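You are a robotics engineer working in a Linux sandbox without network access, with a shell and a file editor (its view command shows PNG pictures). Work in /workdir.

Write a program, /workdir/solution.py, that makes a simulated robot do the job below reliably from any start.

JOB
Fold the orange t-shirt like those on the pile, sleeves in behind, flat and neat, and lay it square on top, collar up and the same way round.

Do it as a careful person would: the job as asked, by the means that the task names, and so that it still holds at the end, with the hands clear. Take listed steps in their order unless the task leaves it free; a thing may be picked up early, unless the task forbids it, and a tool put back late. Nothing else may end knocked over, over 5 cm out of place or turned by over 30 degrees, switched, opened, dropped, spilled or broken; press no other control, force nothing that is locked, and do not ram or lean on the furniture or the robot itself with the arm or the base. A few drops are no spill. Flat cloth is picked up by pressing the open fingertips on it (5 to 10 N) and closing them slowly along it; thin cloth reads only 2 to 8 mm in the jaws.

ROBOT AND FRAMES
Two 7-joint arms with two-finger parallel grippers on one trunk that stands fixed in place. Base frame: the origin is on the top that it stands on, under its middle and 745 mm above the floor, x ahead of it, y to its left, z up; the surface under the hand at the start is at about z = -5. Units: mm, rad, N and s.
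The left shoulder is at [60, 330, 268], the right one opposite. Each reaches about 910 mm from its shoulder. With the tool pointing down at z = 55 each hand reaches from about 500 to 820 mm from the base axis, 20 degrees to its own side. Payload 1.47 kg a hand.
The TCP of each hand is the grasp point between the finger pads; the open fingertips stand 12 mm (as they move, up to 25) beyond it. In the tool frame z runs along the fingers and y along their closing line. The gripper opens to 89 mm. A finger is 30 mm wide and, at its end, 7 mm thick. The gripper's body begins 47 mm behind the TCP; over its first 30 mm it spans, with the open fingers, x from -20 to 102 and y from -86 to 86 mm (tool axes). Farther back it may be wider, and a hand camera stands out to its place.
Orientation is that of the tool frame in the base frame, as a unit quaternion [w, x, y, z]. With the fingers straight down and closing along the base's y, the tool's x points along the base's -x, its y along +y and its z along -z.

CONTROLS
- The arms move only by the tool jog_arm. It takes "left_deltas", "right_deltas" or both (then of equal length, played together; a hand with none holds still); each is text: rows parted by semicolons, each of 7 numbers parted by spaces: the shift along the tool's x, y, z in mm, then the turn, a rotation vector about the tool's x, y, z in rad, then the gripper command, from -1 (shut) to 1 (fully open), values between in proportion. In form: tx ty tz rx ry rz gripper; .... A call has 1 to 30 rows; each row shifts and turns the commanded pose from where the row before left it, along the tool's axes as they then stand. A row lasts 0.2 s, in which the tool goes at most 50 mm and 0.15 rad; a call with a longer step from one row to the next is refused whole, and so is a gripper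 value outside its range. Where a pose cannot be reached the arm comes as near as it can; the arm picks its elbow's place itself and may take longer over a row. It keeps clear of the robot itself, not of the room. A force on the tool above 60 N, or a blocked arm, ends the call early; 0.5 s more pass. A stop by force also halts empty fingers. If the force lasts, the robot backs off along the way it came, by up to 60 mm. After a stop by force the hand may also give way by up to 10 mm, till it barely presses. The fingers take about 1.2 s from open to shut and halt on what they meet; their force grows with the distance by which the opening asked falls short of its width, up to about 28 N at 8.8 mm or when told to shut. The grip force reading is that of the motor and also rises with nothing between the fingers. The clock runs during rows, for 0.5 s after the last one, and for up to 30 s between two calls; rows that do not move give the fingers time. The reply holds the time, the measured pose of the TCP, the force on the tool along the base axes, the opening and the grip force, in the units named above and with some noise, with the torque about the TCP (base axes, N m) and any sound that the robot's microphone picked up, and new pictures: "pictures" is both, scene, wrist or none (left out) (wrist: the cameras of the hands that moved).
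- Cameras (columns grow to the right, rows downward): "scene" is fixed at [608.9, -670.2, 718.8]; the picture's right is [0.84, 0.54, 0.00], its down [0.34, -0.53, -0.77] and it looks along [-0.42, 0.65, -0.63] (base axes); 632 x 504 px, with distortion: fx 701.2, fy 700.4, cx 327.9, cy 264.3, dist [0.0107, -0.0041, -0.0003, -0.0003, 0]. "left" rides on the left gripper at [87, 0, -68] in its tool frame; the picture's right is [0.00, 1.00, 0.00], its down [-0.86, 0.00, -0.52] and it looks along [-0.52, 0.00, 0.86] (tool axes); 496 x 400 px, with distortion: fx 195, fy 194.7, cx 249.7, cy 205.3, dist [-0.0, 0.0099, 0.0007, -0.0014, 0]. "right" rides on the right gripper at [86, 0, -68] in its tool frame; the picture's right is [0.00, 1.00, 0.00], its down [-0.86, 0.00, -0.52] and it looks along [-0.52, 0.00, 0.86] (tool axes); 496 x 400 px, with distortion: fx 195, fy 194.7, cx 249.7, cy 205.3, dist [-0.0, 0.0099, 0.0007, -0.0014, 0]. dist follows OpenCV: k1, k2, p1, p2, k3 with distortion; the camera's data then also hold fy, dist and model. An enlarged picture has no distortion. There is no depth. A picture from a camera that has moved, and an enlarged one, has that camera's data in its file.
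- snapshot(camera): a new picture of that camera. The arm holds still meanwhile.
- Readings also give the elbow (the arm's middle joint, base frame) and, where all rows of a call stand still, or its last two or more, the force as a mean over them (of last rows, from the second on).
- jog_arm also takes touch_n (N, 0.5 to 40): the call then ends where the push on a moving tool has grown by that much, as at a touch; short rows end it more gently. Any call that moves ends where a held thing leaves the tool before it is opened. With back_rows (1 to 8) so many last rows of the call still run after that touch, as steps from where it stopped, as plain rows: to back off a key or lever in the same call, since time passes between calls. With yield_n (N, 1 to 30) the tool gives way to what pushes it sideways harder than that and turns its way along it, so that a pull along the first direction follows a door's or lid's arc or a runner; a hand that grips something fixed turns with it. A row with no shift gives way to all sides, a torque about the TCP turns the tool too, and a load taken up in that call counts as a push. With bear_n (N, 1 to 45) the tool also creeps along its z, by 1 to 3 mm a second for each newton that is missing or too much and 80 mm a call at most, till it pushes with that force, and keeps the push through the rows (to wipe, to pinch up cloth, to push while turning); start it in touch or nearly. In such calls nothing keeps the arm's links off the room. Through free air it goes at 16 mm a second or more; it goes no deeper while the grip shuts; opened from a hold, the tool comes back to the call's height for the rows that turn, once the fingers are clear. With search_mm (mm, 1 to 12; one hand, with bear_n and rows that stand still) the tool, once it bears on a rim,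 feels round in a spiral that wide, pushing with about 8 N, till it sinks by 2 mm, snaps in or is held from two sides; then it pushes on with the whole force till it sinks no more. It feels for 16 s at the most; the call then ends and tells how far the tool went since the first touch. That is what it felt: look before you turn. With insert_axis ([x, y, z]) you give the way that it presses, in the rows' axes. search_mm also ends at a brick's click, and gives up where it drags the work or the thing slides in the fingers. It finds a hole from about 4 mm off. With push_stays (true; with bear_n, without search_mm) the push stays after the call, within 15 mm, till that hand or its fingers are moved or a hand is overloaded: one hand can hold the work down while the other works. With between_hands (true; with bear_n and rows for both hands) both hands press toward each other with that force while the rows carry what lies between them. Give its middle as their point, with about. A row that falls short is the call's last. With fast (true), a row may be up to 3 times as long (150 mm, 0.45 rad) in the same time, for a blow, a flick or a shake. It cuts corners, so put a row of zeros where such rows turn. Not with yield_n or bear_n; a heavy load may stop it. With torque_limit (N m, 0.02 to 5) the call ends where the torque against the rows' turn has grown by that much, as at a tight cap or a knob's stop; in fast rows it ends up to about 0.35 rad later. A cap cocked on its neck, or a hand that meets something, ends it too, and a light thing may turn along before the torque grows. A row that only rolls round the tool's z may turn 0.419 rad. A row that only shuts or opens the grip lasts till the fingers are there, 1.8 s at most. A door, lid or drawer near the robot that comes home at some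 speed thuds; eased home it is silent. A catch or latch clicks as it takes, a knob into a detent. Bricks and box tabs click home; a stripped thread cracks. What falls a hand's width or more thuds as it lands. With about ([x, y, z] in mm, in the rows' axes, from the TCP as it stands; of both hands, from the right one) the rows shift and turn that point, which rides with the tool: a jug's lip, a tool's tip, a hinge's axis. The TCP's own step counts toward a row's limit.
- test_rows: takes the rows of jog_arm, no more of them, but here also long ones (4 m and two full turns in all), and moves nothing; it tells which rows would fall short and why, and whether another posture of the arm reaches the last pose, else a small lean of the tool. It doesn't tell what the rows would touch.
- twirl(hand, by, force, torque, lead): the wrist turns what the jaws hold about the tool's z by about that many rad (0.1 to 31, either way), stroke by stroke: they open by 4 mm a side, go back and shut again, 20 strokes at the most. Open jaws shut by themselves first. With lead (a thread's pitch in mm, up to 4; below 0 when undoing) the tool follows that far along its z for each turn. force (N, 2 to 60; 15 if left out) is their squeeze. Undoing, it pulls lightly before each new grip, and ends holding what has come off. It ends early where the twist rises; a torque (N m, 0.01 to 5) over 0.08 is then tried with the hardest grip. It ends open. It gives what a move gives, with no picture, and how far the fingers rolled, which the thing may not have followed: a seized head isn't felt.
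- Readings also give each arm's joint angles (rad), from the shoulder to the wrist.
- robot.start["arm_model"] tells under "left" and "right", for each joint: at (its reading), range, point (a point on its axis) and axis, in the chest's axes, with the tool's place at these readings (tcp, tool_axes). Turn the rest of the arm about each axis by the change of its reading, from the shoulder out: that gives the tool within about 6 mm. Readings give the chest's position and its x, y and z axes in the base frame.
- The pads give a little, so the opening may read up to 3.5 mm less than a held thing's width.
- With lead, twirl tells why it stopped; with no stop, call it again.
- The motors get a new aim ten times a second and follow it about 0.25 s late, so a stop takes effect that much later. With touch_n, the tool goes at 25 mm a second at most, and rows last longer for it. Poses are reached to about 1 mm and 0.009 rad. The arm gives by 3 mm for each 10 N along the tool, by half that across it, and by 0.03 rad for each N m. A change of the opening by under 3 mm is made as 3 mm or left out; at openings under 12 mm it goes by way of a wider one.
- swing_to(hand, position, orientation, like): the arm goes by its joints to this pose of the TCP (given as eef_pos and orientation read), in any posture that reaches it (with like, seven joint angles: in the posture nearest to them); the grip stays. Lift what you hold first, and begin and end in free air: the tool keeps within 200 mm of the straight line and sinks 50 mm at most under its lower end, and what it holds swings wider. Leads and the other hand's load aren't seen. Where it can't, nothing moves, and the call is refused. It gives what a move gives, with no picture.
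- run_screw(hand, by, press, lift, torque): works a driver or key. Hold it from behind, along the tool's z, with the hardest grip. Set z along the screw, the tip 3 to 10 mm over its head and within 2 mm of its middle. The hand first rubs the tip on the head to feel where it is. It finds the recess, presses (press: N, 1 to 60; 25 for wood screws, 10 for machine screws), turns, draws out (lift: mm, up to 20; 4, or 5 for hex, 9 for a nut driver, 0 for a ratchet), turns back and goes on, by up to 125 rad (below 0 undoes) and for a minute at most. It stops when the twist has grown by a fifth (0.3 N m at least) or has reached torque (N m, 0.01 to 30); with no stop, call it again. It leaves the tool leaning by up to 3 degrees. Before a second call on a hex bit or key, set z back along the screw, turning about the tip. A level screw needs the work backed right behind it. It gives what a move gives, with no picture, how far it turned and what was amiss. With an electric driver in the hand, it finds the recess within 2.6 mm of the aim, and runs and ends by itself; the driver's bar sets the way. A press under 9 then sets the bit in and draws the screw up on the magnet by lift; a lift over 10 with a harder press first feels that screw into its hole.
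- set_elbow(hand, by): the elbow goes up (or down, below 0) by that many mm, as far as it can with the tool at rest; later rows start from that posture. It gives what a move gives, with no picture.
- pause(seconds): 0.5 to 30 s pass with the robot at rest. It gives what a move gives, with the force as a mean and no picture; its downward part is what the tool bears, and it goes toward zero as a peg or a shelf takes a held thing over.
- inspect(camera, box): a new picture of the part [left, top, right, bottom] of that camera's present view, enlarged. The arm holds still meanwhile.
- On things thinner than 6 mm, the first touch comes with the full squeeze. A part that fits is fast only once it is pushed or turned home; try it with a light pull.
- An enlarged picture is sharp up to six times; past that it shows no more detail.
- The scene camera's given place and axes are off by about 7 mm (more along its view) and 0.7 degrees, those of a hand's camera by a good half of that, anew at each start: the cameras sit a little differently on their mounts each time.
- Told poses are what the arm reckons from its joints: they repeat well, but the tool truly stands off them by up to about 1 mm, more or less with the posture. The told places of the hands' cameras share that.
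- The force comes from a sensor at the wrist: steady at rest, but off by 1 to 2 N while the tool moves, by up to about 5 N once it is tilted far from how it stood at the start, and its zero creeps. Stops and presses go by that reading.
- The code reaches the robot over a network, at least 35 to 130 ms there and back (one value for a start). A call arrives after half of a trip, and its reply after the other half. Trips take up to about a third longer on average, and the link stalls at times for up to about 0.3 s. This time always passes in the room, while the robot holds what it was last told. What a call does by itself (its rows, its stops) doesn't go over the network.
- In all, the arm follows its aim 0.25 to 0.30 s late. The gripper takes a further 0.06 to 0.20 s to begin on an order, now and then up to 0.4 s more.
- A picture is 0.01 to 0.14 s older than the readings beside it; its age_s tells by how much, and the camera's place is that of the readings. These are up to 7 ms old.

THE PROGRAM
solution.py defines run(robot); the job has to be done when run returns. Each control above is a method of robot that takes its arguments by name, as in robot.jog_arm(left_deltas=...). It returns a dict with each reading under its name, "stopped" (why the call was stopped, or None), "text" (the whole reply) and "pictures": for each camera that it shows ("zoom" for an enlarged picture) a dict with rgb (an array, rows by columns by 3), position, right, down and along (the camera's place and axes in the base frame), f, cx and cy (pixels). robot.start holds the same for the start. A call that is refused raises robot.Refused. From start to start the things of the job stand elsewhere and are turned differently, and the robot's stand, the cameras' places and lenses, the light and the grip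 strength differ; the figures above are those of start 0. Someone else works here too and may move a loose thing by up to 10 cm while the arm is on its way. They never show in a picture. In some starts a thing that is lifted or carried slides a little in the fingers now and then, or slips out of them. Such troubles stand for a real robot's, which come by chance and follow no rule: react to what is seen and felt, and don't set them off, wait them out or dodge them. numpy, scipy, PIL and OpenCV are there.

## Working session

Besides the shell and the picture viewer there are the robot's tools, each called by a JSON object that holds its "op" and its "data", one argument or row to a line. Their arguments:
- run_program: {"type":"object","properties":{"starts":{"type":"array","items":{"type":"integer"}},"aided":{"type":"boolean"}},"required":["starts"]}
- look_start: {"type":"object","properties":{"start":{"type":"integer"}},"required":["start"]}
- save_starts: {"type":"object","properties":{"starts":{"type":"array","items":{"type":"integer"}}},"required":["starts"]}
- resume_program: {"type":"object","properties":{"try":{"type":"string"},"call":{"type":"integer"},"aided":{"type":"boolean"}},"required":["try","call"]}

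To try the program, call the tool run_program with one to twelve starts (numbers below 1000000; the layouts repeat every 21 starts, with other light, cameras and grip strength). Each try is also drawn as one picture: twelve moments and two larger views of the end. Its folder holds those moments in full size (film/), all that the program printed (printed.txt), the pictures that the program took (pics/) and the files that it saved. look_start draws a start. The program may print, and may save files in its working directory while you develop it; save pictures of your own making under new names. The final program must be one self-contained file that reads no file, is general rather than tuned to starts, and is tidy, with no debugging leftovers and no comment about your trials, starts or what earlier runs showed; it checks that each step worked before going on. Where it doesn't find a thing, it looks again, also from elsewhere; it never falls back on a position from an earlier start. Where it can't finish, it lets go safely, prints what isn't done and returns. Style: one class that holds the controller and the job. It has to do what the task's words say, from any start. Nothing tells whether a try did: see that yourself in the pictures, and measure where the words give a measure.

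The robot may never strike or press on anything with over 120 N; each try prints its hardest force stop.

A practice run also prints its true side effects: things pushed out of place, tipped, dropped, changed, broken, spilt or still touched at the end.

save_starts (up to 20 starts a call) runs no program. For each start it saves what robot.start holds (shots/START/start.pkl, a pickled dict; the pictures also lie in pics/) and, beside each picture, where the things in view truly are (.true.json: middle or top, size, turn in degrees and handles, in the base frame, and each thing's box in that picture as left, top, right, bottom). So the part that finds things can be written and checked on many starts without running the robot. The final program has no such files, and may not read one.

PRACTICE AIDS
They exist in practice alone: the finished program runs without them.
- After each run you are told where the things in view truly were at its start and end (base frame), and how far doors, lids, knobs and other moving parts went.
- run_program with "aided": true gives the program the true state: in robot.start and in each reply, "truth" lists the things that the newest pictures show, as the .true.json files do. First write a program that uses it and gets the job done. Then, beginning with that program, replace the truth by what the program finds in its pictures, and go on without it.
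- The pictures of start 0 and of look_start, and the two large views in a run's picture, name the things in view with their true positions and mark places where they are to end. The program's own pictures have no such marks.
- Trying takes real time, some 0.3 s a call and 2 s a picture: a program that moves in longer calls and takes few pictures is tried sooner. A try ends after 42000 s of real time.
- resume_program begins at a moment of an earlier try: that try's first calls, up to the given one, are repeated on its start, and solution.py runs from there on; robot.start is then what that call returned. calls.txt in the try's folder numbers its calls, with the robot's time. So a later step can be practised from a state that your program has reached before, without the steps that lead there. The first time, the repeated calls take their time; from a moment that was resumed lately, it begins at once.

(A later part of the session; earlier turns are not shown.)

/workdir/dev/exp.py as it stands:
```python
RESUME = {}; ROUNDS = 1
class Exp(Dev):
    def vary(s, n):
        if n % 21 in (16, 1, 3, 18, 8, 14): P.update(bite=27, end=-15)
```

```bash
cd /workdir && wc -l src/*.py dev/exp.py && cat src/a_head.py
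```

```text
  307 src/a_head.py
  180 src/b_cloth.py
  312 src/c_arm.py
  128 src/d_see.py
  412 src/e_job.py
   77 src/z_dev.py
    4 dev/exp.py
 1420 total
"""Fold the orange t-shirt and lay it on the pile of folded shirts.

The shirt is shaken out and laid face down, its sides and sleeves are folded
in, the collar half is folded over the hem half, and both hands lift the folded
shirt onto the pile. The hand cameras check every step.

Lengths are in mm and angles in rad. A frame is (x, y, heading) on the table.
A waypoint is (x, y, height over the table, yaw, tilt x, tilt y) of the shut
fingertips, the opening, and the third joint's angle for an arm that swings
there. A track is an array of waypoints, with time along its first axis, and
a job is one or two tracks side by side. Hand 0 is the left one.
"""
import itertools
from functools import partial

import cv2
import numpy as np
from scipy.optimize import least_squares
from scipy.sparse.csgraph import dijkstra
from scipy.spatial import cKDTree
from scipy.spatial.transform import Rotation

HANDS = (0, 1)
NAMES = ("left", "right")
SIDES = np.array([1.0, -1.0])
UP = np.array([0.0, 0.0, 1.0])
QUARTER = np.pi / 2
HOVER = 100.0
ROUNDS = 5

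# From the fingertips to the TCP and to the wrist's level, and from the tool's axis to the wrist.
TIP, TOOL, WRIST = 25.0, 272.0, 76.0

# The hand camera's place (from the fingertips) and axes, in the tool's axes.
CAMERA = np.array([87.0, 0.0, -93.0])
CAMERA_AXES = np.array([[0, 1, 0], [-0.857, 0, -0.515], [-0.515, 0, 0.857]])

# Balls around the hand: centre from the fingertips, radius, and the share of the opening that it moves by.
HAND_BALLS = np.array([
    [0, 2, -20, 17, 0.5], [0, -2, -20, 17, -0.5], [0, 31, -82, 19, 0.45], [0, -31, -82, 19, -0.45],
    [0, 22, -125, 34, 0], [0, -22, -125, 34, 0], [93, 0, -105, 21, 0], [52, 0, -130, 14, 0], [-36, 0, -110, 25, 0],
    [0, 0, -185, 45, 0], [0, 0, -235, 44, 0], [0, 0, -285, 44, 0]])

# Balls around the arm: a joint, the joint along whose axis it lies off that, how far, how far inward, and the radius.
ARM_BALLS = np.array([
    [5, 4, 0, 15, 45], [5, 4, 0, -45, 54], [5, 4, -82, -42, 58], [5, 4, -160, 0, 50], [5, 4, -235, -12, 72],
    [3, 4, 70, -82, 54], [3, 4, 0, -80, 56], [3, 4, 0, 22, 66], [1, 2, 250, 22, 66], [1, 2, 160, 20, 62],
    [1, 2, 90, 80, 68], [1, 2, 0, 80, 62]])
RADII = np.r_[HAND_BALLS[:, 3], ARM_BALLS[:, 4]]

# The trunk's foot, bracket and mast, as rods: two ends and a radius.
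TRUNK = (((0, 0, 0), (0, 0, 40), 54), ((-80, 0, 90), (30, 0, 90), 32), ((15, 0, 0), (-130, 0, 800), 18))

# Half of the flat shirt's outline, from the middle of its hem: toward the collar, and to the side.
HALF_SHIRT = np.array([[0, 159], [260, 162], [256, 202], [341, 247], [399, 130], [424, 60], [438, 52],
                       [424, 22]], float)
SHIRT = np.vstack([HALF_SHIRT, HALF_SHIRT[::-1] * [1, -1]])
HEM, SLEEVE, LENGTH = HALF_SHIRT[0], HALF_SHIRT[3], HALF_SHIRT[6, 0]
CORNERS = np.array([HEM, HEM * (1, -1)])

# A hand's steps at an edge of the folded shirt: how far inward, how high and how wide open.
# To scoop the edge up, one finger slips under it as the other comes down on it.
SCOOP = ((21, HOVER, 64), (21, 10.7, 64), (29, 9.7, 42), (38, 6.5, 20), (38, 6.5, 0), (38, 35, 0))
LAY = ((38, 29, 0), (29, 13, 0))
LEAVE = ((29, 15, 30), (-9, 15, 30), (-9, 75, 30))
P = dict(bite=37, end=-5, wide=4)


# -------------------------------------------------------------------- geometry

def norm(v):
    return np.sqrt(dot(v, v))


def unit(v):
    return v / np.maximum(norm(v), 1e-9)[..., None]


def dot(a, b):
    return np.einsum("...i,...i", a, b)


def heading(v):
    return np.arctan2(v[..., 1], v[..., 0])


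def toward(angle):
    return np.stack([np.cos(angle), np.sin(angle)], -1)


def wrap(angle, about=0.0, period=2 * np.pi):
    return (angle - about + period / 2) % period - period / 2 + about


def turned(vectors, angle):
    vectors = np.asarray(vectors, float)
    return vectors[..., :1] * toward(angle) + vectors[..., 1:2] * toward(angle + QUARTER)


def to_base(frame, points):
    """Points given in a frame, in the base's axes."""
    return frame[..., :2] + turned(points, frame[..., 2])


def to_frame(frame, points):
    """Points given in the base's axes, in a frame."""
    return turned(points - frame[..., :2], -frame[..., 2])


def at_height(places, z):
    return np.concatenate([places, np.full(places.shape[:-1] + (1,), z)], -1)


def mesh(*axes):
    return np.stack(np.meshgrid(*axes, indexing="ij"), -1)


def box(half):
    """The corners of a box about the origin."""
    return np.array([[1, 1], [-1, 1], [-1, -1], [1, -1]]) * np.asarray(half, float)


def outside_box(points, half):
    """How far points lie outside a box about the origin; below zero inside it."""
    over = np.abs(points) - half
    return norm(np.maximum(over, 0)) + np.minimum(over.max(-1), 0)


def to_rod(points, first, second):
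    """How far points lie from the line between two ends."""
    points, rod = points - first, np.subtract(second, first)
    return norm(points - np.clip(dot(points, rod) / dot(rod, rod), 0, 1)[..., None] * rod)


def along_outline(corners, spacing):
    """Evenly spaced points on a closed outline."""
    loop = np.vstack([corners, corners[:1]]).astype(float)
    run_up = np.r_[0, np.cumsum(norm(np.diff(loop, axis=0)))]
    at = np.arange(0, run_up[-1], spacing)
    return np.stack([np.interp(at, run_up, column) for column in loop.T], -1)


def area(outline):
    return cv2.contourArea(outline.astype(np.float32))


def depth_in(outline, points):
    """How far points lie inside an outline; below zero outside it."""
    outline = outline.astype(np.float32)
    return np.array([cv2.pointPolygonTest(outline, point, True) for point in points.tolist()])


def centroid(outline):
    moments = cv2.moments(outline.astype(np.float32))
    return np.array([moments["m10"], moments["m01"]]) / moments["m00"]


# -------------------------------------------------------------------- tracks

def way(place, height, yaw, tilt=(0, 0), opening=0.0, elbow=0.0):
    return np.array([place[0], place[1], height, yaw, tilt[0], tilt[1], opening, elbow], float)


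def raised(waypoints, height):
    """The waypoints, lifted to at least a height."""
    return np.maximum(waypoints, np.where(np.arange(8) == 2, height, -np.inf))


def opened(waypoints, opening):
    return np.where(np.arange(8) == 6, opening, waypoints)


def placed(frame, track):
    """A track given in a frame, in the base's axes."""
    track = np.array(track)
    track[..., :2], track[..., 4:6] = to_base(frame, track[..., :2]), turned(track[..., 4:6], frame[2])
    track[..., 3] += frame[2]
    return track


def subdivide(track, parts):
    """The track with its legs cut into so many equal parts."""
    parts = np.broadcast_to(parts, len(track) - 1)
    return np.concatenate([*(np.linspace(*leg, endpoint=False) for leg in zip(track, track[1:], parts)), track[-1:]])


def rotations(vectors):
    return Rotation.from_rotvec(vectors.reshape(-1, 3)).as_matrix().reshape(*vectors.shape, 3)


def tool_axes(track):
    """The tool's axes, as columns, at each waypoint: straight down at its yaw, then tilted."""
    return (rotations(at_height(turned(track[..., 4:6], -QUARTER), 0.0))
            @ rotations(at_height(np.pi * toward(track[..., 3] / 2), 0.0)))


def room_between(first, second):
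    """The room between two arms, given as the centres of their balls."""
    squares = dot(first, first)[..., None] + dot(second, second)[..., None, :] - 2 * first @ second.swapaxes(-1, -2)
    return (np.sqrt(np.abs(squares)) - (RADII[:, None] + RADII)).min((-1, -2))


def cramp(room):
    """What it costs in a plan to have only so much room."""
    return np.maximum(25 - room, 0) ** 2 / 25 + 3 * np.maximum(-room, 0)


# -------------------------------------------------------------------- pictures

def camera_of(picture, mount=np.zeros(6)):
    """A picture's camera, as its place and its axes in rows, corrected for how it sits on its mount."""
    axes = np.array([picture["right"], picture["down"], picture["along"]])
    return picture["position"] + mount[3:] @ axes, Rotation.from_rotvec(mount[:3] / 500).as_matrix() @ axes


def pixels_of(picture, rays):
    """The pixels at which rays, given in the camera's axes, show."""
    x, y = (rays[..., axis] / np.maximum(rays[..., 2], 1) for axis in (0, 1))
    k1, k2, p1, p2, k3 = picture.get("dist", np.zeros(5))
    r = np.minimum(x * x + y * y, 4)
    gain = 1 + r * (k1 + r * (k2 + r * k3))
    column = picture["f"] * (x * gain + 2 * p1 * x * y + p2 * (r + 2 * x * x)) + picture["cx"]
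    row = picture.get("fy", picture["f"]) * (y * gain + p1 * (r + 2 * y * y) + 2 * p2 * x * y) + picture["cy"]
    return np.clip(np.stack([column, row], -1), -1e4, 1e4)


def rays_of(picture, pixels):
    """The rays, in the camera's axes, through pixels of a hand camera's whole picture."""
    lens = np.array([[picture["f"], 0, picture["cx"]], [0, picture["fy"], picture["cy"]], [0, 0, 1]])
    flat = cv2.undistortPoints(np.array(pixels, float)[:, None], lens, np.array(picture["dist"], float))
    return at_height(flat[:, 0], 1.0)


def land(camera, rays, z):
    """Where a camera's rays meet a level plane."""
    position, axes = camera
    rays = rays @ axes
    return position[:2] + rays[:, :2] * (z - position[2]) / np.minimum(rays[:, 2:], -0.05)


def in_view(pixels):
    """How far pixels lie inside that part of a hand camera's picture which the open hand leaves free."""
    across, row = np.abs(pixels[..., 0] - 248), pixels[..., 1]
    return np.min([248 - across, row, 325 - row, np.maximum(238 - row, 72 - across)], axis=0)


def tints(picture, camera, points):
    """How warm and how green, on a log scale, a picture shows points of the base frame; nan where it doesn't."""
    light = np.log(cv2.GaussianBlur(picture["rgb"].astype(np.float32), (0, 0), 0.8) + 6)
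    tint = light @ np.array([[1, -0.5], [0, 1], [-1, -0.5]], np.float32)
    pixels = pixels_of(picture, (points - camera[0]) @ camera[1].T).astype(np.float32)
    seen = cv2.remap(tint, pixels, None, cv2.INTER_LINEAR, borderValue=(np.nan, np.nan))
    if "dist" in picture:
        seen[in_view(pixels) < 0] = np.nan
    return seen


def edges_of(picture):
    """The rays through a picture's edges, and those one pixel farther along them, the bright side on the left."""
    down, right = np.gradient(cv2.GaussianBlur(picture["rgb"][..., 2].astype(np.float32), (0, 0), 1.2))
    strong = cv2.Canny((50 * right).astype(np.int16), (50 * down).astype(np.int16), 100, 150, L2gradient=True) > 0
    pixels = np.argwhere(strong)[:, ::-1]
    along = unit(np.c_[-down[strong], right[strong]])
    free = in_view(pixels) > 3
    return rays_of(picture, pixels[free]), rays_of(picture, (pixels + along)[free])


def outline_of(places, mask):
    """The outline of the largest patch in a map, anticlockwise in steps of 2 mm; None if there is no large one."""
    mask = cv2.morphologyEx(mask.astype(np.uint8), cv2.MORPH_OPEN, np.ones((3, 3), np.uint8))
    mask = cv2.morphologyEx(mask, cv2.MORPH_CLOSE, np.ones((5, 5), np.uint8))
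    patches = [places[patch[:, 0, 1], patch[:, 0, 0]]
               for patch in cv2.findContours(mask, cv2.RETR_EXTERNAL, cv2.CHAIN_APPROX_NONE)[0]]
    largest = max(patches, key=area, default=None)
    if largest is None or area(largest) < 10000:
        return None
    return along_outline(np.mean([np.roll(largest, shift, 0) for shift in range(-2, 3)], 0), 2)


def rectangle_around(points, normals, inner):
    """The heading and the four sides' offsets of the rectangle around the inner places that most edges lie on."""
    found = []
    for angle in np.arange(0, QUARTER, 0.01):
        votes, offsets = 0, []
        for normal in angle + QUARTER * np.arange(4):
            least = (inner @ toward(normal)).max()
            facing = points[np.abs(wrap(normals - normal)) < 0.12]
            counts = np.histogram(facing @ toward(normal), 200, (least, least + 1200))[0]
            counts = np.convolve(counts, [1, 2, 2, 2, 1], "same") + 100 * (np.arange(200) == 5)
            votes += counts.max()
            offsets.append(least + 6 * counts.argmax() + 3)
        found.append((votes, angle, *offsets))
    return np.array(max(found)[1:])


def fit_box(outline, about):
    """The frame and half size of the box that an outline's sides lie on, its heading near a given one."""
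    tangents = np.roll(outline, -8, 0) - np.roll(outline, 8, 0)
    angle = np.angle(np.sum(np.exp(4j * heading(tangents)))) / 4
    for spread in (0.25, 0.15):
        off = wrap(heading(tangents) - angle, 0, QUARTER)
        angle += off[np.abs(off) < spread].mean()
    angle = wrap(angle, about, QUARTER)
    low, high = np.percentile(turned(outline, -angle), [5, 95], axis=0)
    return np.r_[turned((low + high) / 2, angle), angle], (high - low) / 2
```

```bash
cd /workdir && cat src/b_cloth.py
```

```text
# -------------------------------------------------------------------- the shirt's outline

def corners_of(outline, least=0.8):
    """The indices of an outline's outward corners."""
    bend = wrap(heading(np.roll(outline, -15, 0) - outline) - heading(outline - np.roll(outline, 15, 0)))
    sharpest = np.max([np.roll(bend, shift) for shift in range(-15, 16)], 0)
    return np.flatnonzero((bend == sharpest) & (bend > least))


def outermost(points, direction):
    return points[np.argmax(points @ np.asarray(direction, float))]


def find_hem(outline, about):
    """The frame of a hem that lies free, heading into the shirt about as given, and its two corners; else None."""
    found = []
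    for first, second in itertools.permutations(corners_of(outline), 2):
        edge = np.roll(outline, -first, 0)[:(second - first) % len(outline) + 1]
        frame = np.r_[(edge[0] + edge[-1]) / 2, heading(edge[-1] - edge[0]) + QUARTER]
        sides = np.array([outline[first - 55] - edge[0], outline[(second + 55) % len(outline)] - edge[-1]])
        faults = np.r_[abs(norm(edge[-1] - edge[0]) - 2 * HEM[1] + 12) / 35, abs(len(edge) - HEM[1]) / 25,
                       np.abs(to_frame(frame, edge)[:, 0]).max() / 35, np.abs(wrap(heading(sides) - frame[2])) / 0.6]
        if faults.max() < 1 and abs(wrap(frame[2] - about)) < 0.6:
            found.append((faults.sum(), frame, edge[[0, -1]]))
    if not found:
        return None
    _, frame, ends = min(found, key=lambda option: option[0])
    return frame, np.array([outermost(outline[norm(outline - end) < 25], turned((-1, side), frame[2]))
                            for end, side in zip(ends, (1, -1))])


def fit_points(points, outline, frame):
    """The frame near a given one that lays points on an outline."""
    near, scale = cKDTree(outline), np.array([1, 1, 0.005])
    return least_squares(lambda trial: np.r_[near.query(to_base(trial, points))[0], 0.5 * (trial - frame) / scale],
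                         frame, loss="cauchy", f_scale=6, x_scale=scale, max_nfev=60).x


# -------------------------------------------------------------------- the hands' tracks

def pinch(place, yaw, opening, shift=0):
    """Shuts the fingers on the cloth at a place; the hand moves there by some shift as they shut."""
    return [*(way(place - shift, height, yaw, opening=opening) for height in (HOVER, 3)), way(place, 9, yaw)]


def shutting(waypoint, place):
    """Rests at a waypoint, then shuts the fingers slowly on the way to a place; they follow sooner than the arm."""
    track = np.repeat([waypoint], 10, axis=0)
    track[4:, :2] += np.outer((0.2, 0.4, 0.6, 0.8, 1, 1), place - waypoint[:2])
    track[4:, 6] *= np.linspace(1, 0, 6)
    return opened(track, track[:, 6:7] * (track[:, 6:7] > 14))


def release(waypoint, onward, opening=26):
    """Opens the fingers a little, brushes the cloth out of them and leaves upward."""
    return [waypoint + way(share * np.asarray(onward), rise, 0, opening=opening)
            for share, rise in ((0, 0), (1, 6), (1, 40), (0, HOVER))]


def carry(first, second):
    """Joins two jobs so that the hands keep their distance while they turn from the one to the other."""
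    ways = np.linspace(first[-1], second[0], 6)
    spread = first[-1, :, :2] - first[-1, :, :2].mean(0)
    ways[..., :2] = ways[..., :2].mean(1, keepdims=True) + turned(spread, ways[..., 3] - ways[0, :, 3])
    return np.concatenate([first, ways[1:-1], second])


def trail(place, inward, lane):
    """Lifts the shirt by one spot, turns it and trails it out along a lane, so that its far end comes first."""
    yaw = inward + wrap(lane[2] - inward - 1.7) - lane[2]
    lay = [way((along, 0), height, yaw) for along, height in ((140, 530), (40, 420), (260, 130), (400, 55), (450, 14))]
    return np.vstack([*pinch(place, inward, 28), way(place, 200, inward),
                      placed(lane, lay + release(lay[-1], (20, 0), 32))])[:, None]


def hang_by_ends(ends, site):
    """Lifts the shirt by both ends, the left one first, and lays it down with its hem at a site's origin."""
    yaw, half = heading(ends[0] - ends[1]), 0.48 * norm(ends[0] - ends[1])
    lift = [pinch(end, yaw, 28) + [way(end + 0.04 * (ends.mean(0) - end), 250, yaw)] for end in ends]
    lay = [[way((along, across), height, wrap(QUARTER, yaw - site[2]))
            for along, height in ((10, 400), (-20, 350), (220, 50), (310, 14))] for across in (half, -half)]
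    lay = [track + release(track[-1], (0, 0), 40) for track in lay]
    return carry(np.stack(lift, 1), placed(site, np.stack(lay, 1)))


def lay_by_hem(site, half=145.0):
    """Shakes the shirt that hangs from its hem, lays it down collar first and draws it on to unroll the collar."""
    lay = [[way((LENGTH + 65, across), 530, QUARTER), way((LENGTH + 50, across), 425, QUARTER),
            way((150, across), 75, QUARTER), way((10, across), 14, QUARTER, (0.5, 0))] for across in (half, -half)]
    return placed(site, np.stack([track + release(track[-1], (-15, 0)) for track in lay], 1))


def hang_by_hem(hem, corners, site, flip):
    """Peels the shirt off the table by its hem and lays it down at a site, if asked on its other face."""
    spots, yaw = corners + turned([(2, -14), (2, 14)], hem[2]), hem[2] + QUARTER
    lift = [pinch(spot, yaw, 30) + [way(spot + 150 * toward(hem[2]), 465, yaw)] for spot in spots]
    lay = lay_by_hem(site, norm(spots[0] - spots[1]) / 2 - 1)
    lay[..., 3] = yaw + wrap(site[2] - hem[2] + flip * np.pi)
    return carry(np.stack(lift, 1), lay[:, ::-1] if flip else lay)


def fold_over(place, end, yaw, opening, arch):
    """Takes the cloth's edge and carries it over an arch: shares of the way, heights and backward tilts.

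    The inner finger stays at the place while the outer one shuts, so that the shirt is not dragged along.
    """
    onward = unit(end - place)
    track = [way(place + share * (end - place), height, yaw, -tilt * onward) for share, height, tilt in arch]
    return np.array(pinch(place, yaw, opening, opening / 2 * onward) + track + release(track[-1], 22 * onward, 24))


def fold_side(outline, crease, overhang):
    """Folds a side in by its hem corner and its sleeve, in the shirt's frame; the sleeve may overhang the table."""
    side, steps, tracks = np.sign(crease), np.arange(1, 7) / 6, []
    for direction, inset, trailing in (-1, (14, -17 * side), 0), (0.3, (-4, -20 * side), overhang):
        spot = outermost(outline, (direction, side)) + inset
        end = np.array([spot[0], side * min(2 * abs(crease) - abs(spot[1]) + 5, abs(crease) - trailing)])
        heights = 8 + 6 * steps + 0.36 * norm(end - spot) * np.sin(np.pi * steps)
        tracks.append(fold_over(spot, end, 0, 30, zip((1 - np.cos(np.pi * steps)) / 2, heights, 0.55 * steps)))
    return np.stack(tracks, 1)


def fold_down(outline):
    """Folds the collar half over the hem half by the shoulders, in the shirt's frame.

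    The hands keep low until the sleeves are rolled under, so that these can't swing out.
    """
    hem, chest = (outline[np.abs(outline[:, 0] - along) < 15, 1] for along in (35, 385))
    sway, tracks = (hem.min() + hem.max() - chest.min() - chest.max()) / 2, []
    arch = ((0.02, 35, 0), (0.13, 55, 0.1), (0.29, 60, 0.24), (0.48, 70, 0.4), (0.69, 120, 0.4), (0.9, 88, 0.4), (1, 22, 0.4))
    for side in (1, -1):
        across = side * ((side * chest).max() - 17)
        spot = np.array([outline[np.abs(outline[:, 1] - across) < 3, 0].max() - P["bite"], across])
        splay = way((0, 0), 0, 0, (0, -0.18 * side))
        tracks.append(fold_over(spot, np.array([P["end"], across + sway + P["wide"] * side]), QUARTER, P["bite"] + 13, arch) + splay)
    return np.stack(tracks, 1)


def edge_of(outline, angle, beside=0.0):
    """The frame, heading outward, of the point where a line from beside the origin leaves an outline."""
    points = turned(outline, -angle)
    return np.r_[turned((points[np.abs(points[:, 1] - beside) < 15, 0].max(), beside), angle), angle]


def sides_of(outline):
    """The edges by which both hands hold the folded shirt in balance."""
    return [edge_of(outline, side * QUARTER, -12 * side) for side in (1, -1)]


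def at_edge(edge, floor, steps):
    """A track at an edge of the folded shirt, from steps: how far inward, how high over a floor and how wide open."""
    return placed(edge, [way((-inward, 0), floor + height, QUARTER, (-0.42, 0), opening) for inward, height, opening in steps])


def drag(edge, packet, goal, floor):
    """Draws the folded shirt by an edge from its frame to another."""
    return np.vstack([placed(packet, at_edge(edge, floor, SCOOP)),
                      placed(goal, at_edge(edge, floor, LAY + LEAVE))])[:, None]


def set_down(edges, floor, ahead, short):
    """Both hands lower the folded shirt, fold first, and pull it taut, in the frame in which it is to lie.

    For want of reach they may lay it a little ahead, or short to one side; then one draws it the rest of the way.
    """
    tracks, aside = [], way((0, short), 0, 0)
    for edge in np.add(edges, (ahead, 0, 0)):
        down = at_edge(edge, floor, ((44, 90, 0), (44, 56, 0)) + LAY)
        down[:, 0] -= np.maximum(np.array([30, 30, 10, 0]) - 2 * ahead, 0)
        leave = at_edge(edge, floor, LEAVE + LEAVE[-1:] * 6) + aside
        if edge[1] * short < 0:
            leave = at_edge(edge, floor, LAY[-1:] * 3 + ((34, 42, 0), (41, 42, 0)) + LAY[-1:] + LEAVE)
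            leave[:4] += aside
        tracks.append(np.vstack([down + aside, leave]))
    return np.stack(tracks, 1)


def pick_up(edges, floor, height):
    """Both hands take the folded shirt by its sides and lift it, letting it sag to a stiff trough, in its frame."""
    return np.stack([at_edge(edge, floor, SCOOP + ((44, height - floor, 0),)) for edge in edges], 1)
```

```bash
cd /workdir && cat src/c_arm.py
```

```text
class ShirtFolder:
    """The controller of both arms and the steps of the job. A step that fails raises RuntimeError."""

    def __init__(self, robot):
        self.robot = robot
        self.reading = robot.start
        self.random = np.random.default_rng(0)
        models = [robot.start["arm_model"][name] for name in NAMES]
        self.model_angles = np.array([model["at"] for model in models])
        self.model_range = np.array([model["range"] for model in models])
        self.model_pivots = unit(np.array([model["axis"] for model in models]))
        self.model_tool = np.array([model["tool_axes"] for model in models]).swapaxes(1, 2)
        self.model_places = np.array([[*model["point"], model["tcp"]] for model in models]) + robot.start["chest position"]
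        self.model_places[:, 7] += TIP * self.model_tool[..., 2]
        self.shoulder = self.model_places[:, 1]
        self.lens = [robot.start["pictures"][name] for name in NAMES]
        self.mount, self.white = np.zeros((2, 6)), np.zeros((2, 2))
        self.table_z, self.pile_height = -5.0, 40.0
        self.edges = self.walls = np.zeros((0, 3))
        self.pile = self.pile_half = self.pile_shape = self.landing = None
        self.shirt = self.frame = self.face_up = None
        self.under_way = {}
        self.state = [self.read_state(hand) for hand in HANDS]

    # ---------------------------------------------------------------- the arms' geometry, for arrays of hands too

    def azimuth(self, hand, place):
        return heading(place[..., :2] - self.shoulder[hand, :2])

    def tips(self, track):
        return track[..., :3] + self.table_z * UP

    def chain(self, hand, joints):
        """At some joint angles: the places of the joints and fingertips, the joints' axes and the tool's axes."""
        turns = rotations((joints - self.model_angles[hand])[..., None] * self.model_pivots[hand])
        for joint in range(1, 7):
            turns[..., joint, :, :] = turns[..., joint - 1, :, :] @ turns[..., joint, :, :]
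        links = dot(turns, np.diff(self.model_places[hand], axis=-2)[..., None, :])
        places = self.shoulder[hand][..., None, :] + np.cumsum(np.insert(links, 0, 0, axis=-2), axis=-2)
        return places, dot(turns, self.model_pivots[hand][..., None, :]), turns[..., 6, :, :] @ self.model_tool[hand]

    def follow(self, hand, joints, tips, axes, free=np.ones((7, 1))):
        """The joint angles one step on toward a pose, by the least motion of the free joints, as the robot picks it."""
        places, pivots, tool = self.chain(hand, joints)
        miss = np.concatenate([(tips - places[..., 7, :]) / 300, np.cross(tool, axes, axis=-2).sum(-1) / 2], -1)
        effects = np.concatenate([np.cross(pivots, places[..., 7:, :] - places[..., :7, :]) / 300, pivots], -1) * free
        step = (effects @ np.linalg.solve(effects.swapaxes(-1, -2) @ effects + 1e-3 * np.eye(6), miss[..., None]))[..., 0]
        return joints + step / np.maximum(norm(step) / 0.7, 1)[..., None]

    def posture(self, hand, waypoints):
        """The joint angles with which an arm takes up waypoints, its elbow up."""
        joints = np.zeros_like(waypoints[..., :7]) + (0, -0.2, 0, 1.9, 0, 1.3, 0)
        joints[..., 0] = -SIDES[hand] * self.azimuth(hand, waypoints) - waypoints[..., 7]
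        joints[..., 2] = waypoints[..., 7]
        joints[..., 6] = SIDES[hand] * (waypoints[..., 3] - self.azimuth(hand, waypoints))
        axes = tool_axes(self.lean(hand, waypoints))
        for _ in range(6):
            joints = self.follow(hand, joints, self.tips(waypoints), axes, np.arange(7)[:, None] != 2)
        return joints

    def lean(self, hand, track):
        """The track with the tool leant toward or away from the shoulder as far as reaching it takes."""
        track, out = track.copy(), toward(self.azimuth(hand, track))
        tips = self.tips(track) - self.shoulder[hand]
        for _ in range(7):
            angle, outward = norm(track[..., 4:6]), dot(track[..., 4:6], out)
            level = norm(tips[..., :2] - TOOL * np.sinc(angle / np.pi)[..., None] * track[..., 4:6]) - WRIST * np.cos(outward)
            rise = tips[..., 2] + TOOL * np.cos(angle) - WRIST * np.sin(outward)
            nearest, farthest = (np.sqrt(np.maximum(span ** 2 - rise ** 2, 110 ** 2)) for span in (160, 628))
            track[..., 4:6] += np.clip((level - np.clip(level, nearest, farthest)) / TOOL, -0.2, 0.2)[..., None] * out
        return track

    def body(self, hand, joints, opening):
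        """The centres of the balls around an arm, and the room that it has to fixed things."""
        places, pivots, tool = self.chain(hand, joints)
        balls = HAND_BALLS[:, :3] + np.multiply.outer(opening, HAND_BALLS[:, 4:] * (0, 1, 0))
        joint, link, along, inward, _ = ARM_BALLS.T
        off = (pivots[..., link, :] * along[:, None] + pivots[..., joint, :] * inward[:, None]) * SIDES[hand][..., None, None]
        centres = np.concatenate([places[..., 7:, :] + balls @ tool.swapaxes(-1, -2), places[..., joint, :] - off], -2)
        own, other = self.shoulder[hand][..., None, :], self.shoulder[1 - hand][..., None, :]
        heights, order = centres[..., 2] - self.table_z + 12, np.arange(len(RADII))
        gaps = [np.where(order > 1, heights, np.inf),
                np.maximum(self.to_pile(centres[..., :2]), heights - self.pile_height) + 8,
                np.where(order < len(HAND_BALLS), to_rod(centres, own * (1 - UP), own) - 75, np.inf),
                *(to_rod(centres, *ends) - radius for *ends, radius in ((other * (1 - UP), other, 75), *TRUNK)),
                *(wall[2] - centres[..., :2] @ wall[:2] - 20 for wall in self.walls)]
        return centres, (np.min(gaps, 0) - RADII).min(-1)

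    def sweep(self, hand, track):
        """What body gives, for an arm that plays a track; nearing a joint's limit or a lock counts as a lack of room."""
        legs = np.abs(np.diff(track, axis=0))
        sizes = np.maximum(norm(legs[..., :3]) / 50, legs[..., 3] / 0.35)
        joints = [self.posture(hand, track[0])]
        track = self.lean(hand, subdivide(track, [int(size.max()) + 1 for size in sizes]))
        for tips, axes in zip(self.tips(track)[1:], tool_axes(track)[1:]):
            joints.append(self.follow(hand, joints[-1], tips, axes))
        joints = np.array(joints)
        centres, room = self.body(hand, joints, track[..., 6])
        to_limits = np.minimum(joints - self.model_range[hand, :, 0], self.model_range[hand, :, 1] - joints).min(-1)
        to_lock = np.hypot(np.sin(joints[..., 1]), np.maximum(np.cos(joints[..., 2]), 0))
        return centres, np.min([room, 200 * to_limits - 16, 120 * to_lock - 50, 60 * joints[..., 5] + 10], axis=0)

    def rooms(self, hands, jobs, leeway):
        """For many jobs: the least room of each arm, between the arms, and around cloth that both hold.

        Leaning for the sake of reach and working low at the table's edge count as a lack of room.
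        """
        centres, rooms = self.sweep(hands, jobs)
        most_lean = np.where(np.minimum.accumulate(jobs[..., 6]) > 0, 0.17, 0.55) + 0.3 * np.minimum(leeway[..., 0], 1)
        to_reach = 35 - 35 * (norm(self.lean(hands, jobs) - jobs) / most_lean) ** 1.5
        rooms = np.concatenate([rooms, to_reach, self.on_table(jobs[..., :2]) + jobs[..., 2]]).min(0)
        if hands.shape[1] == 1:
            other = self.shoulder[1 - hands, None]
            return np.c_[rooms, (to_rod(centres, other, other + 550 * UP) - 72 - RADII).min((0, 3))]
        cloth = self.to_stands(np.linspace(jobs[..., 0, :2], jobs[..., 1, :2], 7)).min((0, 1)) + 25
        return np.c_[rooms, room_between(centres[:, :, 0], centres[:, :, 1]).min(0), cloth]

    def assign(self, jobs, leeway=1.0, twist=0.3):
        """Gives each of several like jobs to the hands that have the most room for it.

        Where room is short it tries other elbow postures and, within a leeway, turns and leans of the tools.
        Returns a plan for each job: its cost, its least room and each hand's track.
        """
        count, width, leeway = len(jobs), jobs[0].shape[1], np.reshape(leeway, (-1, 1, 1, 1))
        choices = np.tile(mesh(*[HANDS] * (width + 1)).reshape(-1, width + 1), (count, 1))
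        hands, family = (choices[:, :1] + np.arange(width)) % 2, np.arange(len(choices)).reshape(count, -1)
        plain = np.repeat(np.stack(jobs, 1), family.shape[1], 1)
        roll = plain[..., 3] - self.azimuth(hands, plain)
        middle = (roll.min(0) + roll.max(0)) / 2
        turn = np.pi * (np.floor(-middle / np.pi) + choices[:, 1:])
        plain[..., 3] += turn
        tracks, changes = plain.copy(), np.zeros((len(choices), width, 5))
        cost, room = np.full((2, len(choices)), np.inf)
        tried, trials = family.ravel(), changes.copy()
        for content in [2] * (4 + 8 // count) + [25] * (24 // count ** 2):
            varied = plain[:, tried]
            varied[..., 4:6] *= 1 - np.minimum(0.5 * leeway * np.abs(trials[..., 3:4]), 1)
            varied[..., 3:6] += leeway * trials[..., :3] * (twist, 0.12, 0.12)
            varied[..., 7] = 0.7 * trials[..., 4]
            rooms = self.rooms(hands[tried], varied, leeway)
            costs = cramp(rooms).sum(1) + (trials ** 2 @ (9, 6, 6, 8, 0.5) + 0.2 * np.abs(middle + turn)[tried]).sum(1)
            for trial, which in enumerate(tried):
                if costs[trial] < cost[which]:
                    cost[which], room[which] = costs[trial], rooms[trial].min()
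                    tracks[:, which], changes[which] = varied[:, trial], trials[trial]
            leaders = np.take_along_axis(family, np.argsort(cost[family])[:, :2], 1)
            tried = leaders[cost[leaders[:, 0]] > content].ravel()
            if not tried.size:
                break
            tried = np.repeat(tried, max(2, 40 // len(tried)))
            steps = self.random.normal(0, self.random.uniform(0.2, 1.2, (len(tried), 1, 1)), changes[tried].shape)
            steps *= self.random.random(steps.shape) < 0.35
            trials = np.clip(changes[tried] + steps, -1.8, 1.8)
        return [(cost[best], room[best], dict(zip(hands[best].tolist(), tracks[:, best].swapaxes(0, 1))))
                for best in leaders[:, 0]]

    def stops(self, hand, goal):
        """Waypoints for a hand's swings: where it stands, its goal, places over these, and places where it may wait."""
        state, roll = self.state[hand], np.clip(goal[3] - self.azimuth(hand, goal), -1.6, 1.6)
        eased = way(state, state[2], state[3], elbow=np.clip(state[7], -1, 1))
        spare = np.array([way(self.shoulder[hand, :2] + reach * toward(angle), 625 - 0.3 * reach, angle + roll)
                          for reach, angles in ((215, np.linspace(-1.2, 1.6, 6)), (400, np.linspace(2, -1, 6)))
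                          for angle in SIDES[hand] * angles])
        blocked = self.body(hand, self.posture(hand, spare), 0)[1] < 5
        return np.array([state, goal, raised(goal, 260), raised(eased, 200), raised(eased, 420),
                         *spare[np.argsort(blocked, kind="stable")[:9]]])

    # ---------------------------------------------------------------- moving

    def read(self, hand, name):
        return np.array(self.reading[f"{NAMES[hand]}_{name}"], float)

    def read_pose(self, hand):
        return self.read(hand, "eef_pos"), Rotation.from_quat(np.roll(self.read(hand, "orientation"), -1)).as_matrix()

    def read_state(self, hand):
        """The waypoint at which the hand stands, its yaw unwound as the last joint is."""
        position, axes = self.read_pose(hand)
        tilt = unit(axes[:2, 2]) * np.arccos(np.clip(-axes[2, 2], -1, 1))
        yaw = heading(Rotation.from_rotvec([-tilt[1], tilt[0], 0]).apply(axes[:, 0]))
        tip, opening, joints = position + TIP * axes[:, 2], self.read(hand, "opening"), self.read(hand, "joint angles")
        yaw = wrap(yaw, self.azimuth(hand, tip) + SIDES[hand] * joints[6])
        return way(tip, tip[2] - self.table_z, yaw, tilt, opening if opening > 18 else 0, joints[2])

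    def rows(self, tracks, step, turn):
        """Cuts tracks into rows of equal duration: the TCP's place, its axes and the opening at each."""
        parts = 10
        dense = {hand: self.lean(hand, subdivide(np.array([self.state[hand], *track]), parts))
                 for hand, track in tracks.items()}
        cost = 1e-6
        for path in dense.values():
            turns = Rotation.from_matrix(tool_axes(path))
            cost = np.maximum(cost, norm(np.diff(path[:, :3], axis=0)) / step)
            cost = np.maximum(cost, (turns[:-1].inv() * turns[1:]).magnitude() / turn)
        clock = np.r_[0, np.cumsum(cost)]
        legs = [np.linspace(a, b, int(np.ceil(b - a)) + 1)[1:] for a, b in zip(clock[::parts], clock[parts::parts])]
        rows = {}
        for hand, path in dense.items():
            path = np.stack([np.interp(np.concatenate(legs), clock, column) for column in path.T], -1)
            axes = tool_axes(path)
            openings = np.repeat([waypoint[6] for waypoint in tracks[hand]], [len(leg) for leg in legs])
            rows[hand] = list(zip(self.tips(path) - TIP * axes[:, :, 2], axes, openings))
        return rows

    def deltas(self, hand, rows):
        """Rows as the text that jog_arm takes."""
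        position, axes = self.read_pose(hand)
        lines = []
        for next_position, next_axes, opening in rows:
            values = [*(next_position - position) @ axes, *Rotation.from_matrix(axes.T @ next_axes).as_rotvec(),
                      min(opening / 44.5 - 1, 1)]
            lines.append(" ".join(f"{value:.4f}" for value in values))
            position, axes = next_position, next_axes
        return ";".join(lines)

    def command(self, control, **arguments):
        """Calls a control that moves the robot, and notes where the hands then stand. A missed pinch is no fault."""
        try:
            self.reading = control(**arguments)
        except self.robot.Refused as refusal:
            raise RuntimeError(str(refusal)) from refusal
        self.state = [self.read_state(hand) for hand in HANDS]
        stopped = self.reading["stopped"]
        if stopped and not ("bear_n" in arguments and "left the tool" in stopped):
            raise RuntimeError(stopped)

    def move(self, tracks, step=42.0, turn=0.125, **options):
        """Plays the hands' tracks together from where they stand."""
        rows = self.rows(tracks, step, turn)
        for first in range(0, len(next(iter(rows.values()))), 30):
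            part = {hand: listed[first:first + 30] for hand, listed in rows.items()}
            self.command(self.robot.jog_arm, **options,
                         **{NAMES[hand] + "_deltas": self.deltas(hand, part[hand]) for hand in part})
            if "bear_n" not in options and any(norm(self.read_pose(hand)[0] - part[hand][-1][0]) > 15 for hand in part):
                raise RuntimeError("a move fell short")

    def swing(self, hand, waypoint):
        """Swings an empty hand to a waypoint. Tells whether the robot took the order."""
        axes = tool_axes(self.lean(hand, waypoint))
        try:
            self.command(self.robot.swing_to, hand=NAMES[hand], position=(self.tips(waypoint) - TIP * axes[:, 2]).tolist(),
                         orientation=np.roll(Rotation.from_matrix(axes).as_quat(), 1).tolist(),
                         like=self.posture(hand, waypoint).tolist())
        except RuntimeError as trouble:
            if not isinstance(trouble.__cause__, self.robot.Refused):
                raise
            return False
        return True

    def swing_rooms(self, hand, postures):
        """The room along an arm's swing from each of its postures to each, with the other arm in each of its own."""
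        centres, room = self.body(hand, np.linspace(postures[hand][:, None], postures[hand][None], 14), self.state[hand][6])
        waiting, _ = self.body(1 - hand, postures[1 - hand], self.state[1 - hand][6])
        tips = centres[..., :2, :].mean(-2)
        room = np.min([room, tips[..., 2] - self.table_z - 80, 200 - to_rod(tips, tips[0], tips[-1] + 1)], axis=0)
        return np.minimum(room[..., None], room_between(centres[..., None, :, :], waiting))

    def approach(self, tracks):
        """Swings the empty hands in turn to the starts of their tracks; a hand without one gets out of the way."""
        goals = [tracks[hand][0] if hand in tracks else state for hand, state in enumerate(self.state)]
        self.settle([opened(raised(state, HOVER), min(state[6], goal[6])) for state, goal in zip(self.state, goals)])
        stops = [self.stops(hand, goals[hand]) for hand in HANDS]
        postures = [np.vstack([self.read(hand, "joint angles"), self.posture(hand, stops[hand][1:])]) for hand in HANDS]
        count = len(stops[0])
        start, end, other = np.indices((count,) * 3)
        costs, final, links = np.full((count ** 2 + 1,) * 2, np.inf), [], []
        for hand, (stride, other_stride) in enumerate(((count, 1), (1, count))):
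            room, turn = self.swing_rooms(hand, postures), np.abs(postures[hand][:, None] - postures[hand]).max(-1)
            free = room.min(0) > min(room[0, 0, 0, 0] - 5, -10)
            links.append(np.array([start, end]) * stride + other * other_stride)
            costs[tuple(links[hand])] = np.where(free, 3 + turn[..., None] + cramp(room - 10).mean(0) + cramp(room).max(0), np.inf)
            if hand in tracks:
                final.append(np.where(turn[1] < 0.03, 1, np.inf))
            else:
                waiting, _ = self.body(hand, postures[hand], self.state[hand][6])
                between = room_between(self.sweep(1 - hand, tracks[1 - hand])[0][:, None], waiting).min(0)
                final.append(np.where((stops[hand][:, 2] > 400) & (between > 0), 5 * cramp(between / 3), np.inf))
        costs[:-1, -1] = np.add.outer(*final).ravel()
        here = refusals = 0
        while (onward := dijkstra(costs.T, indices=count ** 2, return_predecessors=True)[1][here]) != count ** 2:
            if onward < 0 or refusals > 20:
                raise RuntimeError("there is no free way for the arms")
            hand = int(onward // count == here // count)
            first, second = divmod(here, count)[hand], divmod(onward, count)[hand]
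            if self.swing(hand, stops[hand][second]):
                here = onward
            else:
                costs[tuple(links[hand][:, first, second])] += 15
                costs[here, onward], refusals = np.inf, refusals + 1
        self.settle([opened(state, goal[6]) for state, goal in zip(self.state, goals)])

    def settle(self, waypoints):
        """Moves each hand to a waypoint close by, unless it is there."""
        tracks = {hand: [waypoints[hand]] for hand in HANDS if norm(waypoints[hand] - self.state[hand]) > 4}
        if tracks:
            self.move(tracks)

    def touch(self, place, start, end):
        """The height at which shut fingertips, going down between two heights, touch something."""
        jobs = [np.array([[way(place, height, yaw)] for height in (start + 50, start, max(end, 0))]) for yaw in (0, QUARTER)]
        tracks = min(self.assign(jobs, 0), key=lambda plan: plan[0])[2]
        (hand, track), = tracks.items()
        self.approach(tracks)
        self.move({hand: track[1:2]})
        try:
            self.move({hand: [way(place, end, track[0, 3])]}, step=3, touch_n=3)
        except RuntimeError:
            height = self.state[hand][2]
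            self.move({hand: track[:1]})
            return height
        raise RuntimeError("the fingers felt nothing where a surface should be")
```

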